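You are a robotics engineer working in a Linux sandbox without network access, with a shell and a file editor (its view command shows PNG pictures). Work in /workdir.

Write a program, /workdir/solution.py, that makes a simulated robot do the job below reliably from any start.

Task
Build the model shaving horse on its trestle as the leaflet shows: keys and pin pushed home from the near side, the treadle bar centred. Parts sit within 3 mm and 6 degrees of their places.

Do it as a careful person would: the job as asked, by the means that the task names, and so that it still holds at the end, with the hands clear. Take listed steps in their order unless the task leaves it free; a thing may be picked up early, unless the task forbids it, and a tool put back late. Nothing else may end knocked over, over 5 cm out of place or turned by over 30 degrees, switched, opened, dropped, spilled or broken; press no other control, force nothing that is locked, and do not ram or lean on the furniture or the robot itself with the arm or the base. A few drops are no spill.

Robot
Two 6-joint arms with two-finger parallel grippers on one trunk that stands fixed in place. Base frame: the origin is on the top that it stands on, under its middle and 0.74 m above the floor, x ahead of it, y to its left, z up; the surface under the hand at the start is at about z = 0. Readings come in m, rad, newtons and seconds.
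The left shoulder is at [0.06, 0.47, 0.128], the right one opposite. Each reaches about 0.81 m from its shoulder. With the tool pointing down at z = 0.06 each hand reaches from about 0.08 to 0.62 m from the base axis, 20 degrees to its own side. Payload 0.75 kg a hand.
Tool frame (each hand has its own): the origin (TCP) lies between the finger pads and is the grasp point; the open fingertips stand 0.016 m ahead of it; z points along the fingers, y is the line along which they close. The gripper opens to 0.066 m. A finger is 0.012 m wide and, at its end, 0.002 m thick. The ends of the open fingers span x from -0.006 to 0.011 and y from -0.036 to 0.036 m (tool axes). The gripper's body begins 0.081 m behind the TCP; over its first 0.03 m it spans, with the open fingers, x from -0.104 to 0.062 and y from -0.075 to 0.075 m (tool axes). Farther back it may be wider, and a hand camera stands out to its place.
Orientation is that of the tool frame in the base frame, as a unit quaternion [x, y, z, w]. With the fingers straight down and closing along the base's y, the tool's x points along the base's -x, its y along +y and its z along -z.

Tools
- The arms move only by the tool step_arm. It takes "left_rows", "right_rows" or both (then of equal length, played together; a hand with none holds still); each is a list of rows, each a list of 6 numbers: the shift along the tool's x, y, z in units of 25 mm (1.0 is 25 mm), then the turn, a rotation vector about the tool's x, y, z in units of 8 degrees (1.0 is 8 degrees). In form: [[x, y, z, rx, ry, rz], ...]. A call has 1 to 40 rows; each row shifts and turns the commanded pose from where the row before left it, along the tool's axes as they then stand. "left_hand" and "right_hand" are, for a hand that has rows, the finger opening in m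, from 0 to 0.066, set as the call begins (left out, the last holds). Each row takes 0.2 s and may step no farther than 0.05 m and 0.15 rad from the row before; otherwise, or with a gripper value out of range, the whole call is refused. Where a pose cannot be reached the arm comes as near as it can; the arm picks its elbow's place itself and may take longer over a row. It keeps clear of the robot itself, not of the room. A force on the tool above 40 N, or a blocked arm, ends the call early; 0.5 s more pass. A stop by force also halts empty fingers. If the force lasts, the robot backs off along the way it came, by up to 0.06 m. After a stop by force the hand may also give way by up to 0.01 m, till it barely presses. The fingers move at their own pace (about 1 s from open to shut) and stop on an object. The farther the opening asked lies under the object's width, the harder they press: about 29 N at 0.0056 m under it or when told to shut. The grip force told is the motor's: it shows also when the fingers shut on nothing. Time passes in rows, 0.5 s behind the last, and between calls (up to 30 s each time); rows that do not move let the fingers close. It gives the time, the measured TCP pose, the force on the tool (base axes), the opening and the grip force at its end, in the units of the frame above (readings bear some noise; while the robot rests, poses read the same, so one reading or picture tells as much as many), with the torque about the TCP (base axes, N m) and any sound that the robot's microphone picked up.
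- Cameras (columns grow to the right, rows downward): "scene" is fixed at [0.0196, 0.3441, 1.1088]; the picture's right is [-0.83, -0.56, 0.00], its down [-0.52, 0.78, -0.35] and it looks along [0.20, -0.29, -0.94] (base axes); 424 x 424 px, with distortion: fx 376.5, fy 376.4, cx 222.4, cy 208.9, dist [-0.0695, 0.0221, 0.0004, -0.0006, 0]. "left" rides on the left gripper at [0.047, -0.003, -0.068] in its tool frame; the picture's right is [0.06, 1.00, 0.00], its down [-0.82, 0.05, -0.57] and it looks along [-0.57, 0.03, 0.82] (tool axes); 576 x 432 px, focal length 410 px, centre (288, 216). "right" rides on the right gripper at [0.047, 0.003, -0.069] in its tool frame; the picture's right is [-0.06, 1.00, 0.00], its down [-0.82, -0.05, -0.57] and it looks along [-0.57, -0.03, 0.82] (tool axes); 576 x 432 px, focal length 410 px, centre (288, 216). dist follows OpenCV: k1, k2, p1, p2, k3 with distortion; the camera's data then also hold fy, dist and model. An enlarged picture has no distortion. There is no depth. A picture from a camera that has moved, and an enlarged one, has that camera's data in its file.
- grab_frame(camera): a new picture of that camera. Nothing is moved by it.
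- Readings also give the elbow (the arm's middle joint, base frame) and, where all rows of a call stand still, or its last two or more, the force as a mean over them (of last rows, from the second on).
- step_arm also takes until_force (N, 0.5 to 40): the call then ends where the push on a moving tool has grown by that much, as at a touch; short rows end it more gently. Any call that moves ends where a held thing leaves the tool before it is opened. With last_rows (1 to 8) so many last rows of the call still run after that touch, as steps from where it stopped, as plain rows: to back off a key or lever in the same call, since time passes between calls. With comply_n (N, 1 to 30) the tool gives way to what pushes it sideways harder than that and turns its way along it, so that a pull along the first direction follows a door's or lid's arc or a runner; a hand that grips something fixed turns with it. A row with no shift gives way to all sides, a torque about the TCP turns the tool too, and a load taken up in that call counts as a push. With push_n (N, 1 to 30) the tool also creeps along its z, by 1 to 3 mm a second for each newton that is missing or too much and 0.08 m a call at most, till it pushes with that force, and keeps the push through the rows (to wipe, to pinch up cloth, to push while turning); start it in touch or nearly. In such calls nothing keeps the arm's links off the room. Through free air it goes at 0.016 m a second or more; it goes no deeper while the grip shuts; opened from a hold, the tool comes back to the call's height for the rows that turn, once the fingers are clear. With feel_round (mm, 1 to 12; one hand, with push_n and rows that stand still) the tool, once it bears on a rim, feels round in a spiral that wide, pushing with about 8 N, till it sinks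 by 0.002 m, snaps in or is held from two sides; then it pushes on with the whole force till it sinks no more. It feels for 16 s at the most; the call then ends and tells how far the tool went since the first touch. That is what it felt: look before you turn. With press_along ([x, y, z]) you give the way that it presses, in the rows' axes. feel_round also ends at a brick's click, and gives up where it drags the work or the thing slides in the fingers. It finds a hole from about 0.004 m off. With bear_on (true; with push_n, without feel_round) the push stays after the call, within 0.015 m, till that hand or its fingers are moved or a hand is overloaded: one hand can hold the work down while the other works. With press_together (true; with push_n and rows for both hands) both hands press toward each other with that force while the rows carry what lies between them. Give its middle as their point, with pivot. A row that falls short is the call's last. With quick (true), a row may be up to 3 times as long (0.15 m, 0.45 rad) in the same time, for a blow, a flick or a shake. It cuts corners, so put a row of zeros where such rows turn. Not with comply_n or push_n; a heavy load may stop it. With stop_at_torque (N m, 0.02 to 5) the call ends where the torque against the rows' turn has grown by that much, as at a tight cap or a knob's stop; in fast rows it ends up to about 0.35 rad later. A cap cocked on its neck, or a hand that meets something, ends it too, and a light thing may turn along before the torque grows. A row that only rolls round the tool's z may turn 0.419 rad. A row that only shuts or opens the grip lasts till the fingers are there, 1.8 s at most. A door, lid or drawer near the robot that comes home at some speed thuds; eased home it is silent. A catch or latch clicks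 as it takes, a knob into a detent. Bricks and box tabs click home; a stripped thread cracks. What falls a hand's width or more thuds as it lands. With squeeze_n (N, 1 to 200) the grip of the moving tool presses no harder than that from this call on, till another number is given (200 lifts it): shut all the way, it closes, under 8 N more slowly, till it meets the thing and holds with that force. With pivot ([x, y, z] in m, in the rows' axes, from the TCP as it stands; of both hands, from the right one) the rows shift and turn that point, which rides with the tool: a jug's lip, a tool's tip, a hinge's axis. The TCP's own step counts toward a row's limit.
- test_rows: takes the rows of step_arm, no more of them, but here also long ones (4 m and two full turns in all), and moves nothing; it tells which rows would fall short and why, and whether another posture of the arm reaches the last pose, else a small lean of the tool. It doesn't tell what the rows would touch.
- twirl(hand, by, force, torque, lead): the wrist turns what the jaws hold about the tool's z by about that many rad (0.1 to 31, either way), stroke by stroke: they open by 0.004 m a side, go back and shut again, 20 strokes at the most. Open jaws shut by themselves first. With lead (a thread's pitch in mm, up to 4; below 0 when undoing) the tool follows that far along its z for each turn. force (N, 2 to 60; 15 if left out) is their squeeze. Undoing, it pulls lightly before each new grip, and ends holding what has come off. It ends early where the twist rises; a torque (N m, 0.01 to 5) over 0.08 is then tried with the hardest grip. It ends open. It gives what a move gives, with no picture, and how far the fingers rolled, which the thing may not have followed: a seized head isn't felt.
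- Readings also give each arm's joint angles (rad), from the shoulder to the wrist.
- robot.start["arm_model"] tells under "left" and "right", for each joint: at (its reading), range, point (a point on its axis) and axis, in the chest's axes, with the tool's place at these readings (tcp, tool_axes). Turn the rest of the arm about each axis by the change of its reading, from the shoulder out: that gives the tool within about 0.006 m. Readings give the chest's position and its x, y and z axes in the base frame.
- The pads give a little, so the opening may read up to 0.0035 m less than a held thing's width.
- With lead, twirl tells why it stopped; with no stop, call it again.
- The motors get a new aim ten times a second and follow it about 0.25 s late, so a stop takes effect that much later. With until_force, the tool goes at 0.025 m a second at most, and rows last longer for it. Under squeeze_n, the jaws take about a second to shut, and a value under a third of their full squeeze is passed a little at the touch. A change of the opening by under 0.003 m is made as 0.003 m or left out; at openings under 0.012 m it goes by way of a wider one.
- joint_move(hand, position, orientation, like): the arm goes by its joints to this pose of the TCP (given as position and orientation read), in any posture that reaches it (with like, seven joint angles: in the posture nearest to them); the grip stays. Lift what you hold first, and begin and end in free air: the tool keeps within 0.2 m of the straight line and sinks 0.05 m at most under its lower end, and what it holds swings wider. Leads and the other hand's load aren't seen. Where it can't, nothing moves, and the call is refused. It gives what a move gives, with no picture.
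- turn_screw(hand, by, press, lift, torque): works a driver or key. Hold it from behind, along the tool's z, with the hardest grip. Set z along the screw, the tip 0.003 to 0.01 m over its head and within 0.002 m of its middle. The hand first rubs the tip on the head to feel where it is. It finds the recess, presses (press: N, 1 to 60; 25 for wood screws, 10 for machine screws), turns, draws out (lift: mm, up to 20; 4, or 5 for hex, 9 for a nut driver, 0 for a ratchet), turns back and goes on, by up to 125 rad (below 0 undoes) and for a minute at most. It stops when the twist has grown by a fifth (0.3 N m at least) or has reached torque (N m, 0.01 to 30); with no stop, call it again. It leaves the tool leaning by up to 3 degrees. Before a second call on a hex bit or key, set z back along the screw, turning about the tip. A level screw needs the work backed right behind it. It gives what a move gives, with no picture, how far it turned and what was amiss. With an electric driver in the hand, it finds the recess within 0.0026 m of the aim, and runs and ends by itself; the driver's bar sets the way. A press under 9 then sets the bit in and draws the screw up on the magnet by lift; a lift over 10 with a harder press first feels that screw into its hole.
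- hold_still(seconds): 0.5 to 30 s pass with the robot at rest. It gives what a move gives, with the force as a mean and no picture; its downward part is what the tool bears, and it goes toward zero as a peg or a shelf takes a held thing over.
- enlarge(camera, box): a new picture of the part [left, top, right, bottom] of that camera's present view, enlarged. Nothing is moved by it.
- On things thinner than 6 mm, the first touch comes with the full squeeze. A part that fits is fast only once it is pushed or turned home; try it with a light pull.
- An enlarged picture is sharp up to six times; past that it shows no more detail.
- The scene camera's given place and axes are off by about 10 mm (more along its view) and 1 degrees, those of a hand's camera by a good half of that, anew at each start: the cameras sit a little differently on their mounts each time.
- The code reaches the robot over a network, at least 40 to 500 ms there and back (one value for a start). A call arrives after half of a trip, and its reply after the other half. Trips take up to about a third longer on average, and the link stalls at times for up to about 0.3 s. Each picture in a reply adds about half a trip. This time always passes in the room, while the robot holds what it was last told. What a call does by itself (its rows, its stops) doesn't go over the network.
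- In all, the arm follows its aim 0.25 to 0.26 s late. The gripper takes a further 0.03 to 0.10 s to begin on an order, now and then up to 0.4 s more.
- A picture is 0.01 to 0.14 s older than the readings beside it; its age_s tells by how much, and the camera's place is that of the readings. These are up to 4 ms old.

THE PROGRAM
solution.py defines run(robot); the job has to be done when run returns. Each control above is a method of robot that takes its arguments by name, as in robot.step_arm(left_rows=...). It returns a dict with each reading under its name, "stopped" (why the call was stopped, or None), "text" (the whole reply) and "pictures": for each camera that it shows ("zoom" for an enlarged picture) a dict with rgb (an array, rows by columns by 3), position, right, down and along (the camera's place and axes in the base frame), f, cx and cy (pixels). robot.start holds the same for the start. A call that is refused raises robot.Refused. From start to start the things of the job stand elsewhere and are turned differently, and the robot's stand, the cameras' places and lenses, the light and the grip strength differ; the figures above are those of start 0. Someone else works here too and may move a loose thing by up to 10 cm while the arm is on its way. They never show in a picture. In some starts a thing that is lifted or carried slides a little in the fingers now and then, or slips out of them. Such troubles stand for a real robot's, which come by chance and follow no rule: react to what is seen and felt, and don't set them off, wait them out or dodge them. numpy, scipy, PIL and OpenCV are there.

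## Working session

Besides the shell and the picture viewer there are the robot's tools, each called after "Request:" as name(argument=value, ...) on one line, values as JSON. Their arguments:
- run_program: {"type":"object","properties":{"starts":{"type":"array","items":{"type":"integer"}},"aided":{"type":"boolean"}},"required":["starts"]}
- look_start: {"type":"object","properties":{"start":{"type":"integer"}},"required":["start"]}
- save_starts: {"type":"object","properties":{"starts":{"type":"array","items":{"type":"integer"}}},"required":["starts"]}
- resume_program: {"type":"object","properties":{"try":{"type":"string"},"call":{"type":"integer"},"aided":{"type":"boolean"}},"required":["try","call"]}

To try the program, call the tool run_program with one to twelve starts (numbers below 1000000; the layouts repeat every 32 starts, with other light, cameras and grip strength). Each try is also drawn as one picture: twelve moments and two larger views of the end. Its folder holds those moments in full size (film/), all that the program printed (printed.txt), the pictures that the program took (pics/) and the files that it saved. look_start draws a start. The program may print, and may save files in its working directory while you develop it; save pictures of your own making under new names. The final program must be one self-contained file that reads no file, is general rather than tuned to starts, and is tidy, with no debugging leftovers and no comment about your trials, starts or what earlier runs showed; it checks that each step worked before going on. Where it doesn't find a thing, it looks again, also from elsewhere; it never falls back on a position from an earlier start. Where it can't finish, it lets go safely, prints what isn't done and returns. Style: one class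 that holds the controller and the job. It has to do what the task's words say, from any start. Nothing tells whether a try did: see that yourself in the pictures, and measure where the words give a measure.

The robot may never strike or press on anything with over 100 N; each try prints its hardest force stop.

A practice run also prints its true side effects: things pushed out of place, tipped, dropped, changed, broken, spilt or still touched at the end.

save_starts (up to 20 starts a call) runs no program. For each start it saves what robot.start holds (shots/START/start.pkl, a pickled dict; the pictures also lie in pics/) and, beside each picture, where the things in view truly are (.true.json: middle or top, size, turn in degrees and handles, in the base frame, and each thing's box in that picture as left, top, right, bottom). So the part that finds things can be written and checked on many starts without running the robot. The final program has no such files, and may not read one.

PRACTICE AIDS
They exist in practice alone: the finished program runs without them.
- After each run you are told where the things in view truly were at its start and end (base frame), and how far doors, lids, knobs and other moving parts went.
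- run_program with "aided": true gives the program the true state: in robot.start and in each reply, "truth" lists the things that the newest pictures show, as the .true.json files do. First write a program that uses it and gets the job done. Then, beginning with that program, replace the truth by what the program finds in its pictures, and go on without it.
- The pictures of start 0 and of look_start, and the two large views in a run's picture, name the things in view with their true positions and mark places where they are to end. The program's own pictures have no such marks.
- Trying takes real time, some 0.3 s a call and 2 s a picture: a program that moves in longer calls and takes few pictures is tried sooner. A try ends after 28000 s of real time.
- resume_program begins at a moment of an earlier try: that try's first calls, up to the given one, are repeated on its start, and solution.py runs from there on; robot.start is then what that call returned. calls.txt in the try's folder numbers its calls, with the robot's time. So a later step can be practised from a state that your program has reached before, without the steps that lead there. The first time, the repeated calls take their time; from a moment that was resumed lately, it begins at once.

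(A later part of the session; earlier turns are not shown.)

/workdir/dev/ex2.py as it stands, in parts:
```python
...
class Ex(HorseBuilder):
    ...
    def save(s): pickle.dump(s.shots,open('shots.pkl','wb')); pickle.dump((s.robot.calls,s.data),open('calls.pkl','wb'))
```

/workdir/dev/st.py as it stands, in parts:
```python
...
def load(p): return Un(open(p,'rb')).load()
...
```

```bash
cd /workdir && cmp solution.py dev/solution_055.py && echo same && python3 -c "import ast;ast.parse(open('solution.py').read());print('parses')" && wc -l solution.py && ls runs/055_start475364 | head -20 && cat runs/055_start475364/printed.txt | tail -20 && grep -n -i -E "stop|force" runs/055_start475364/calls.txt | head -40
```

```text
same
parses
2473 solution.py
calls.txt
film
film.png
pics
printed.txt
solution.py
Not in place: key, seat, pad.
```

View /workdir/runs/055_start475364/film.png

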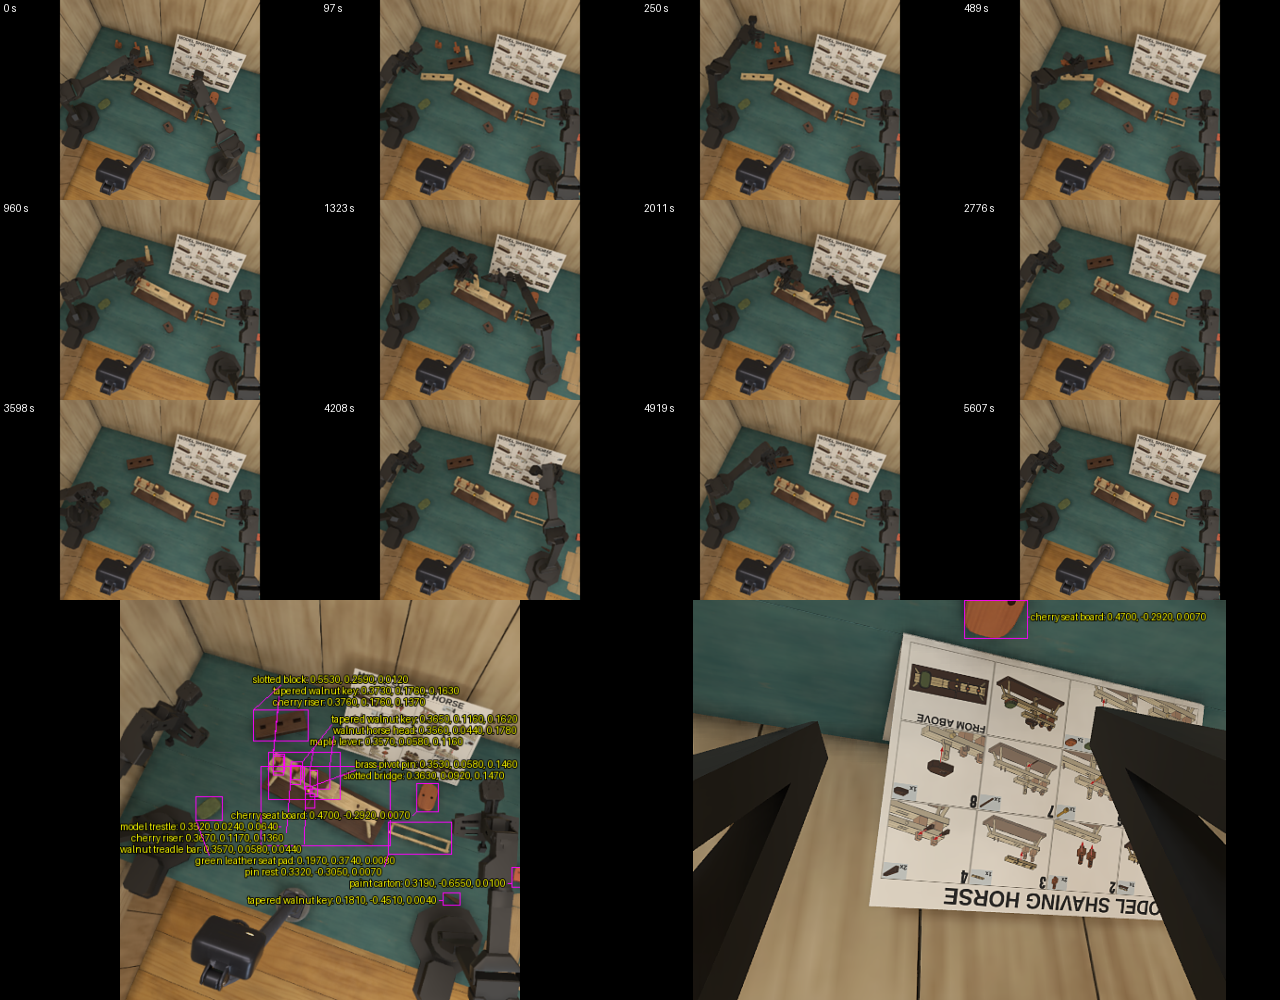

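```bash
cd /workdir && wc -l runs/055_start475364/calls.txt && head -5 runs/055_start475364/calls.txt | cut -c1-200 && ls runs/055_start475364/film && ls shots | head -50 && python3 - <<'E'
import json,glob
for s in ('4','36','475364'):
    for f in glob.glob(f'shots/{s}/**/*scene*.true.json',recursive=True):
        d=json.load(open(f))
        L=d if isinstance(d,list) else d.get('things',d)
        for t in L:
            if isinstance(t,dict) and 'key' in str(t.get('name','')): print(s,t)
E
python3 - <<'E'
from PIL import Image
import glob
fs=sorted(glob.glob('/workdir/runs/055_start475364/film/*'))
print(fs)
ims=[Image.open(f).convert('RGB') for f in fs if 'scene' in f or True][:12]
W=Image.new('RGB',(4*400,3*400))
for i,im in enumerate(ims):
    w,h=im.size
    W.paste(im.crop((int(w*.5),int(h*.4),w,int(h*.9))).resize((400,400),Image.LANCZOS),((i%4)*400,(i//4)*400))
W.save('/tmp/keyfilm.png')
E
```

```text
2705 runs/055_start475364/calls.txt
1 0.8 s joint_move
2 4.4 s step_arm
3 5.2 s joint_move
4 9.0 s step_arm
5 9.9 s joint_move
00_0s.png
01_97s.png
02_250s.png
03_489s.png
04_960s.png
05_1323s.png
06_2011s.png
07_2776s.png
08_3598s.png
09_4208s.png
10_4919s.png
11_5607s.png
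0
1
10
11
12
13
14
15
16
17
18
19
2
20
21
22
23
24
25
26
27
28
29
3
30
31
4
5
6
7
8
9
4 {'name': 'tapered walnut key', 'centre': [0.389, -0.311, 0.005], 'size': [0.008, 0.056, 0.015], 'yaw': -14.0, 'tilt': 5, 'foot_top_z': [-0.005, 0.015], 'box': [297, 220, 313, 226]}
4 {'name': 'tapered walnut key', 'centre': [0.434, -0.392, 0.005], 'size': [0.008, 0.056, 0.015], 'yaw': 29.0, 'tilt': 5, 'foot_top_z': [-0.005, 0.015], 'box': [316, 210, 328, 218]}
4 {'name': 'tapered walnut key', 'centre': [0.175, -0.391, 0.005], 'size': [0.008, 0.056, 0.015], 'yaw': 32.0, 'tilt': 5, 'foot_top_z': [-0.005, 0.015], 'box': [336, 269, 350, 281]}
['/workdir/runs/055_start475364/film/00_0s.png', '/workdir/runs/055_start475364/film/01_97s.png', '/workdir/runs/055_start475364/film/02_250s.png', '/workdir/runs/055_start475364/film/03_489s.png', '/workdir/runs/055_start475364/film/04_960s.png', '/workdir/runs/055_start475364/film/05_1323s.png', '/workdir/runs/055_start475364/film/06_2011s.png', '/workdir/runs/055_start475364/film/07_2776s.png', '/workdir/runs/055_start475364/film/08_3598s.png', '/workdir/runs/055_start475364/film/09_4208s.png', '/workdir/runs/055_start475364/film/10_4919s.png', '/workdir/runs/055_start475364/film/11_5607s.png']
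```

View /tmp/keyfilm.png

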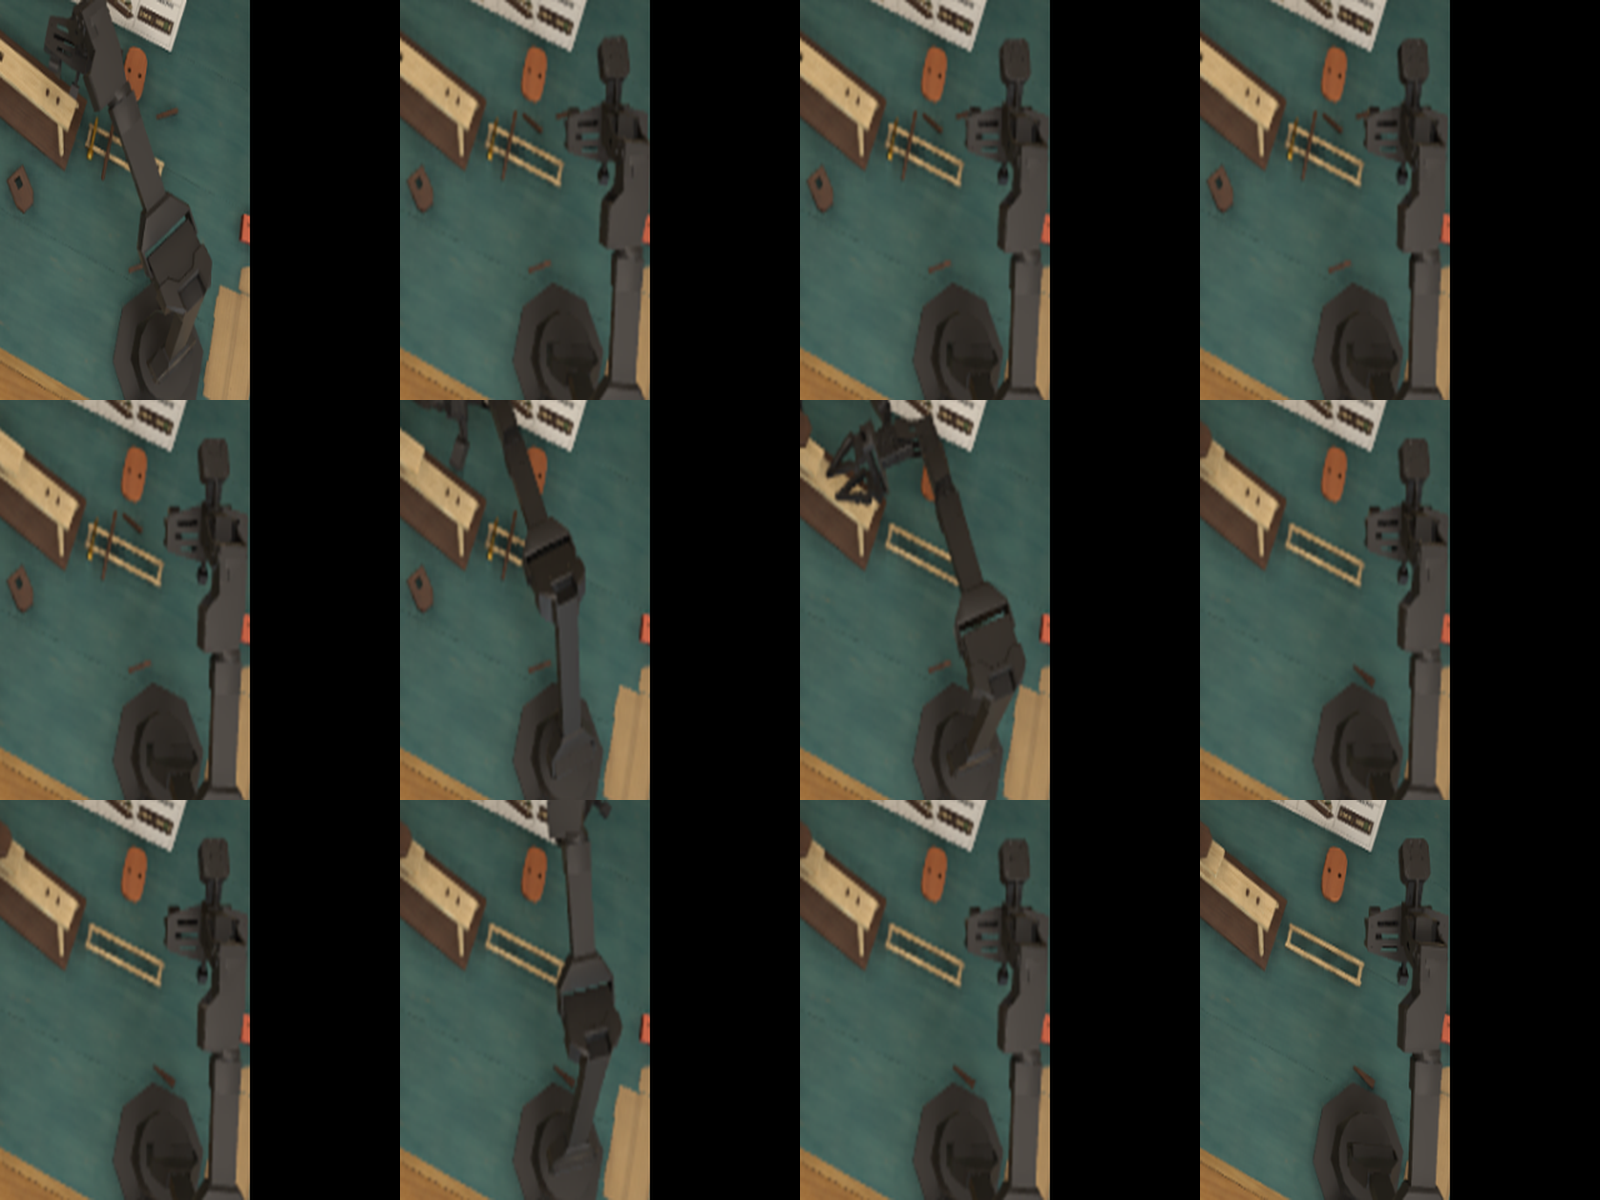

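```bash
cd /workdir && ls runs/055_start475364/pics | wc -l && ls runs/055_start475364/pics | sed -n 1,6p && cat pic | head -30 && awk '$2>=2011 && $2<=2800' runs/055_start475364/calls.txt | awk '{printf "%s:%s:%s ", $1,$2,substr($4,1,4)} END{print ""}' | cut -c1-7000
```

```text
1542
000_left.json
000_left.png
000_right.json
000_right.png
000_scene.json
000_scene.png
#!/usr/bin/env python3
"""pic RUN cols call...: pictures taken at these calls"""
import sys,glob,os,cv2,numpy as np
d=glob.glob(f'/workdir/runs/{sys.argv[1]}*')[0]; cols=int(sys.argv[2])
calls=[int(l.split()[0]) for l in open(d+'/calls.txt') if l[0].isdigit() and l.split()[3] in('grab_frame','enlarge')]
fs=sorted((f for f in glob.glob(d+'/pics/*.png') if not os.path.basename(f).startswith('000_')),key=lambda f:int(os.path.basename(f).split('_')[0]))
ims=[]
for n in map(int,sys.argv[3:]):
    k=min(range(len(calls)),key=lambda k:abs(calls[k]-n)); im=cv2.resize(cv2.imread(fs[k]),(480,360)); cv2.putText(im,str(calls[k]),(3,15),0,.5,(0,255,255)); ims.append(im); print(fs[k])
while len(ims)%cols: ims.append(ims[0]*0)
cv2.imwrite('/tmp/m.png',np.vstack([np.hstack(ims[i:i+cols]) for i in range(0,len(ims),cols)]))
954:2011.0:step 955:2011.0:enla 956:2017.8:step 957:2020.0:step 958:2022.0:step 959:2024.2:step 960:2025.8:step 961:2028.0:step 962:2028.1:grab 963:2028.2:enla 964:2029.2:join 965:2034.0:step 966:2038.8:step 967:2038.9:enla 968:2044.0:step 969:2044.1:grab 970:2044.2:enla 971:2047.3:step 972:2047.4:grab 973:2047.6:enla 974:2050.9:step 975:2051.0:grab 976:2051.1:enla 977:2054.7:step 978:2054.8:grab 979:2055.0:enla 980:2058.1:step 981:2060.2:step 982:2061.0:step 983:2063.6:step 984:2063.7:grab 985:2063.9:enla 986:2067.1:join 987:2071.5:step 988:2072.5:join 989:2078.8:step 990:2084.9:step 991:2085.0:enla 992:2089.5:step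 993:2090.3:join 994:2096.9:step 995:2097.0:grab 996:2099.2:step 997:2101.4:step 998:2103.3:step 999:2103.4:grab 1000:2105.2:step 1001:2107.4:step 1002:2108.2:step 1003:2111.8:step 1004:2112.9:step 1005:2115.1:step 1006:2115.9:step 1007:2118.5:step 1008:2119.3:join 1009:2125.1:step 1010:2126.1:join 1011:2129.5:step 1012:2129.6:grab 1013:2130.5:join 1014:2133.9:step 1015:2134.9:join 1016:2139.1:step 1017:2139.2:grab 1018:2140.7:join 1019:2145.8:step 1020:2145.9:grab 1021:2146.8:join 1022:2149.6:step 1023:2149.7:grab 1024:2152.6:join 1025:2155.4:step 1026:2155.5:enla 1027:2159.9:step 1028:2160.8:join 1029:2169.1:step 1030:2169.1:grab 1031:2171.1:step 1032:2173.3:step 1033:2175.5:step 1034:2175.6:grab 1035:2177.3:step 1036:2179.4:step 1037:2181.0:step 1038:2183.1:step 1039:2184.4:step 1040:2187.0:step 1041:2187.8:join 1042:2195.8:step 1043:2196.8:join 1044:2200.4:step 1045:2200.5:grab 1046:2201.4:join 1047:2205.0:step 1048:2206.0:join 1049:2210.2:step 1050:2210.3:grab 1051:2211.8:join 1052:2216.8:step 1053:2216.9:grab 1054:2217.8:join 1055:2220.6:step 1056:2220.7:grab 1057:2222.7:join 1058:2225.5:step 1059:2225.6:enla 1060:2258.4:step 1061:2259.3:join 1062:2264.9:step 1063:2265.0:grab 1064:2267.1:step 1065:2269.3:step 1066:2271.3:step 1067:2271.4:grab 1068:2273.2:step 1069:2275.4:step 1070:2277.2:step 1071:2279.4:step 1072:2280.6:step 1073:2281.4:step 1074:2284.0:step 1075:2284.9:join 1076:2292.1:step 1077:2292.2:grab 1078:2293.2:join 1079:2295.9:step 1080:2296.0:grab 1081:2298.9:join 1082:2301.7:step 1083:2301.8:enla 1084:2334.6:step 1085:2335.4:join 1086:2341.8:step 1087:2341.8:grab 1088:2343.8:step 1089:2346.0:step 1090:2348.0:step 1091:2348.1:grab 1092:2349.8:step 1093:2352.0:step 1094:2353.8:step 1095:2356.0:step 1096:2357.8:step 1097:2358.5:step 1098:2361.1:step 1099:2362.1:join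 1100:2369.3:step 1101:2369.4:grab 1102:2370.3:join 1103:2373.1:step 1104:2373.2:grab 1105:2375.8:join 1106:2378.6:step 1107:2378.7:enla 1108:2411.5:step 1109:2412.4:join 1110:2419.0:step 1111:2419.1:grab 1112:2421.0:step 1113:2423.2:step 1114:2425.2:step 1115:2425.2:grab 1116:2427.0:step 1117:2429.2:step 1118:2430.6:step 1119:2431.4:step 1120:2433.8:step 1121:2434.7:join 1122:2439.3:step 1123:2439.4:grab 1124:2440.3:join 1125:2443.1:step 1126:2443.2:grab 1127:2445.8:join 1128:2448.5:step 1129:2448.6:enla 1130:2453.6:step 1131:2454.6:join 1132:2459.4:step 1133:2464.0:step 1134:2464.1:grab 1135:2466.1:step 1136:2468.3:step 1137:2470.3:step 1138:2470.4:grab 1139:2472.1:step 1140:2474.3:step 1141:2475.9:step 1142:2478.1:step 1143:2478.9:step 1144:2482.7:step 1145:2483.9:step 1146:2486.3:step 1147:2487.1:step 1148:2489.7:step 1149:2490.5:join 1150:2495.3:step 1151:2499.9:step 1152:2500.9:join 1153:2504.5:step 1154:2504.6:grab 1155:2505.5:join 1156:2509.1:step 1157:2510.0:join 1158:2514.2:step 1159:2514.3:grab 1160:2516.0:join 1161:2520.8:step 1162:2520.9:grab 1163:2521.9:join 1164:2524.7:step 1165:2524.8:grab 1166:2527.1:join 1167:2529.5:step 1168:2529.6:enla 1169:2562.4:step 1170:2563.3:join 1171:2569.3:step 1172:2569.3:grab 1173:2571.4:step 1174:2573.6:step 1175:2575.6:step 1176:2575.7:grab 1177:2577.4:step 1178:2579.6:step 1179:2581.6:step 1180:2582.4:step 1181:2584.8:step 1182:2585.8:join 1183:2593.8:step 1184:2593.9:grab 1185:2594.8:join 1186:2598.0:step 1187:2598.1:grab 1188:2600.4:join 1189:2602.8:step 1190:2602.9:enla 1191:2635.8:step 1192:2636.6:join 1193:2642.2:step 1194:2642.3:grab 1195:2644.2:step 1196:2646.4:step 1197:2648.4:step 1198:2648.5:grab 1199:2650.2:step 1200:2652.4:step 1201:2654.2:step 1202:2655.0:step 1203:2657.6:step 1204:2658.5:join 1205:2664.9:step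 1206:2665.0:grab 1207:2665.9:join 1208:2669.1:step 1209:2669.2:grab 1210:2670.9:join 1211:2674.1:step 1212:2675.2:join 1213:2678.6:step 1214:2678.6:grab 1215:2679.8:join 1216:2685.8:step 1217:2685.9:grab 1218:2686.9:join 1219:2691.8:step 1220:2696.4:step 1221:2696.5:grab 1222:2697.6:join 1223:2703.8:step 1224:2703.9:grab 1225:2704.9:join 1226:2708.5:step 1227:2708.6:grab 1228:2709.6:join 1229:2711.9:step 1230:2712.1:grab 1231:2713.1:join 1232:2715.9:step 1233:2716.0:grab 1234:2716.8:join 1235:2720.2:step 1236:2721.2:join 1237:2724.6:step 1238:2724.7:grab 1239:2725.8:join 1240:2729.2:step 1241:2729.3:grab 1242:2730.3:join 1243:2736.7:step 1244:2736.8:grab 1245:2737.8:join 1246:2743.8:step 1247:2750.0:step 1248:2750.0:grab 1249:2751.1:join 1250:2755.9:step 1251:2760.5:step 1252:2760.6:grab 1253:2761.5:join 1254:2764.5:step 1255:2764.5:grab 1256:2765.6:join 1257:2768.6:step 1258:2768.7:grab 1259:2769.6:join 1260:2773.3:step 1261:2776.0:join 1262:2780.2:step 1263:2780.3:grab 1264:2781.4:join 1265:2787.2:step 1266:2787.3:grab 1267:2788.4:join 1268:2791.3:step 1269:2791.4:grab 1270:2792.5:join 1271:2797.3:step 
```

```bash
cd /workdir && ./pic 055_start475364 4 991 999 1012 1026 1034 1045 1059 1067 1083 1091 1107 1115 1129 1138 1154 1168 1176 1190 1198 1209 >/dev/null
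```

```text
(no output)
```

View /tmp/m.png

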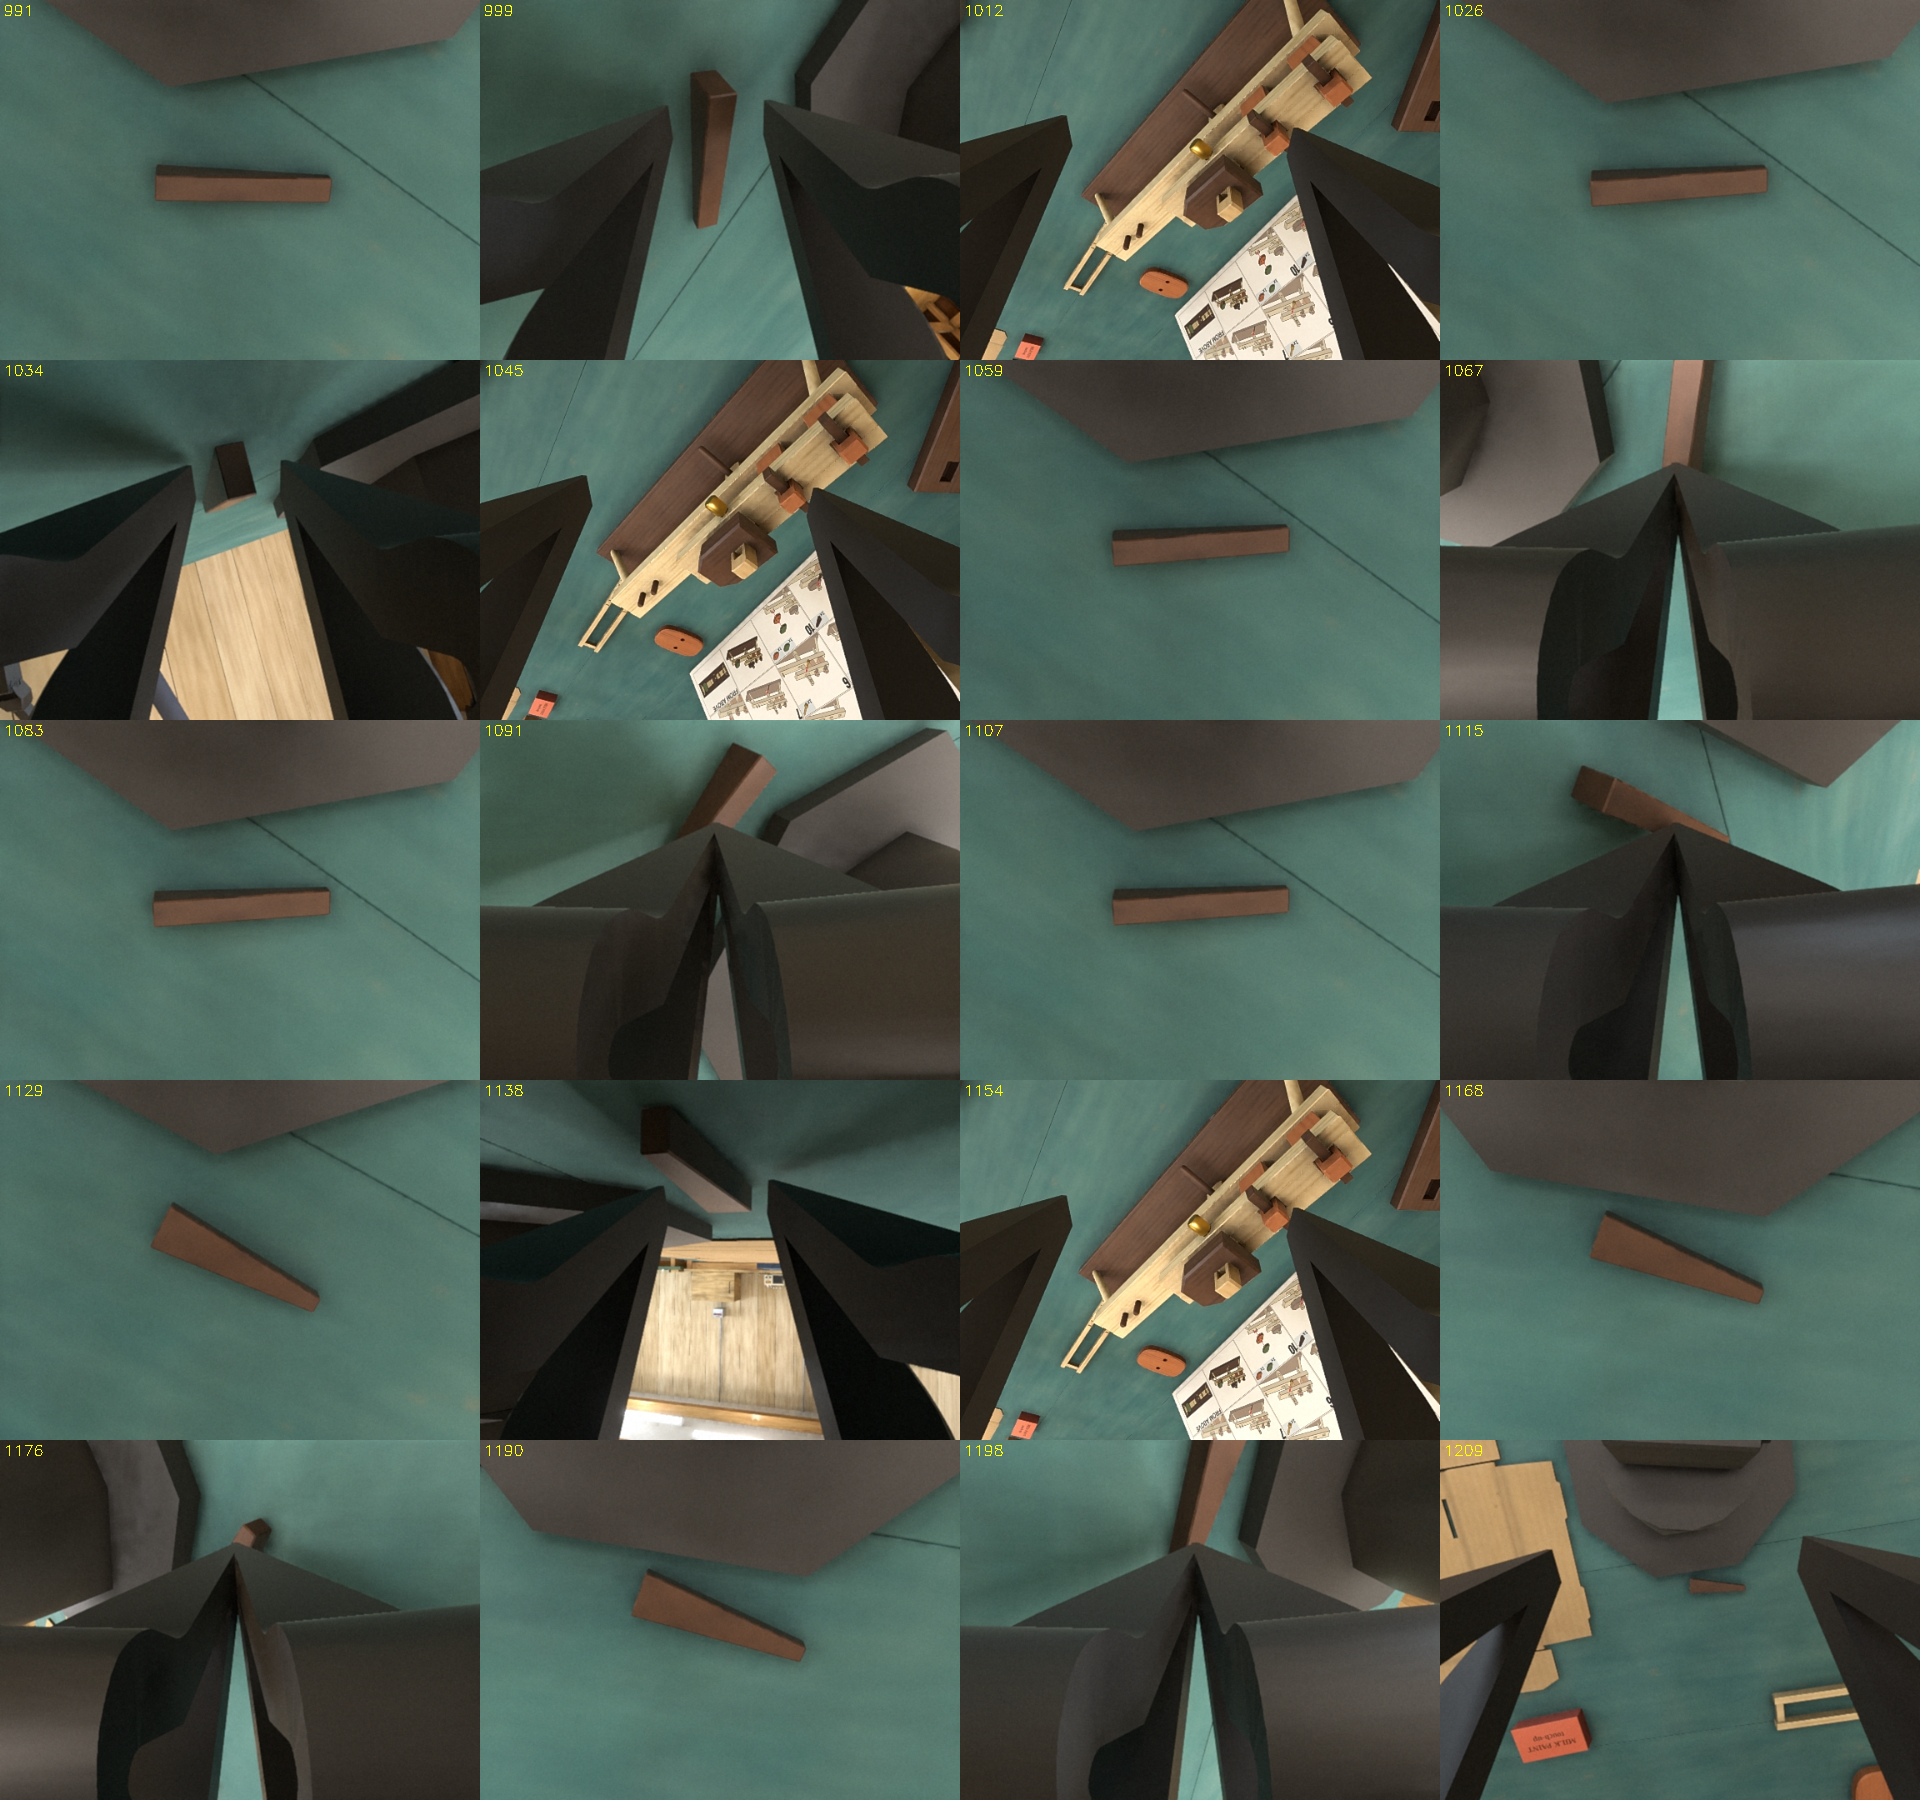

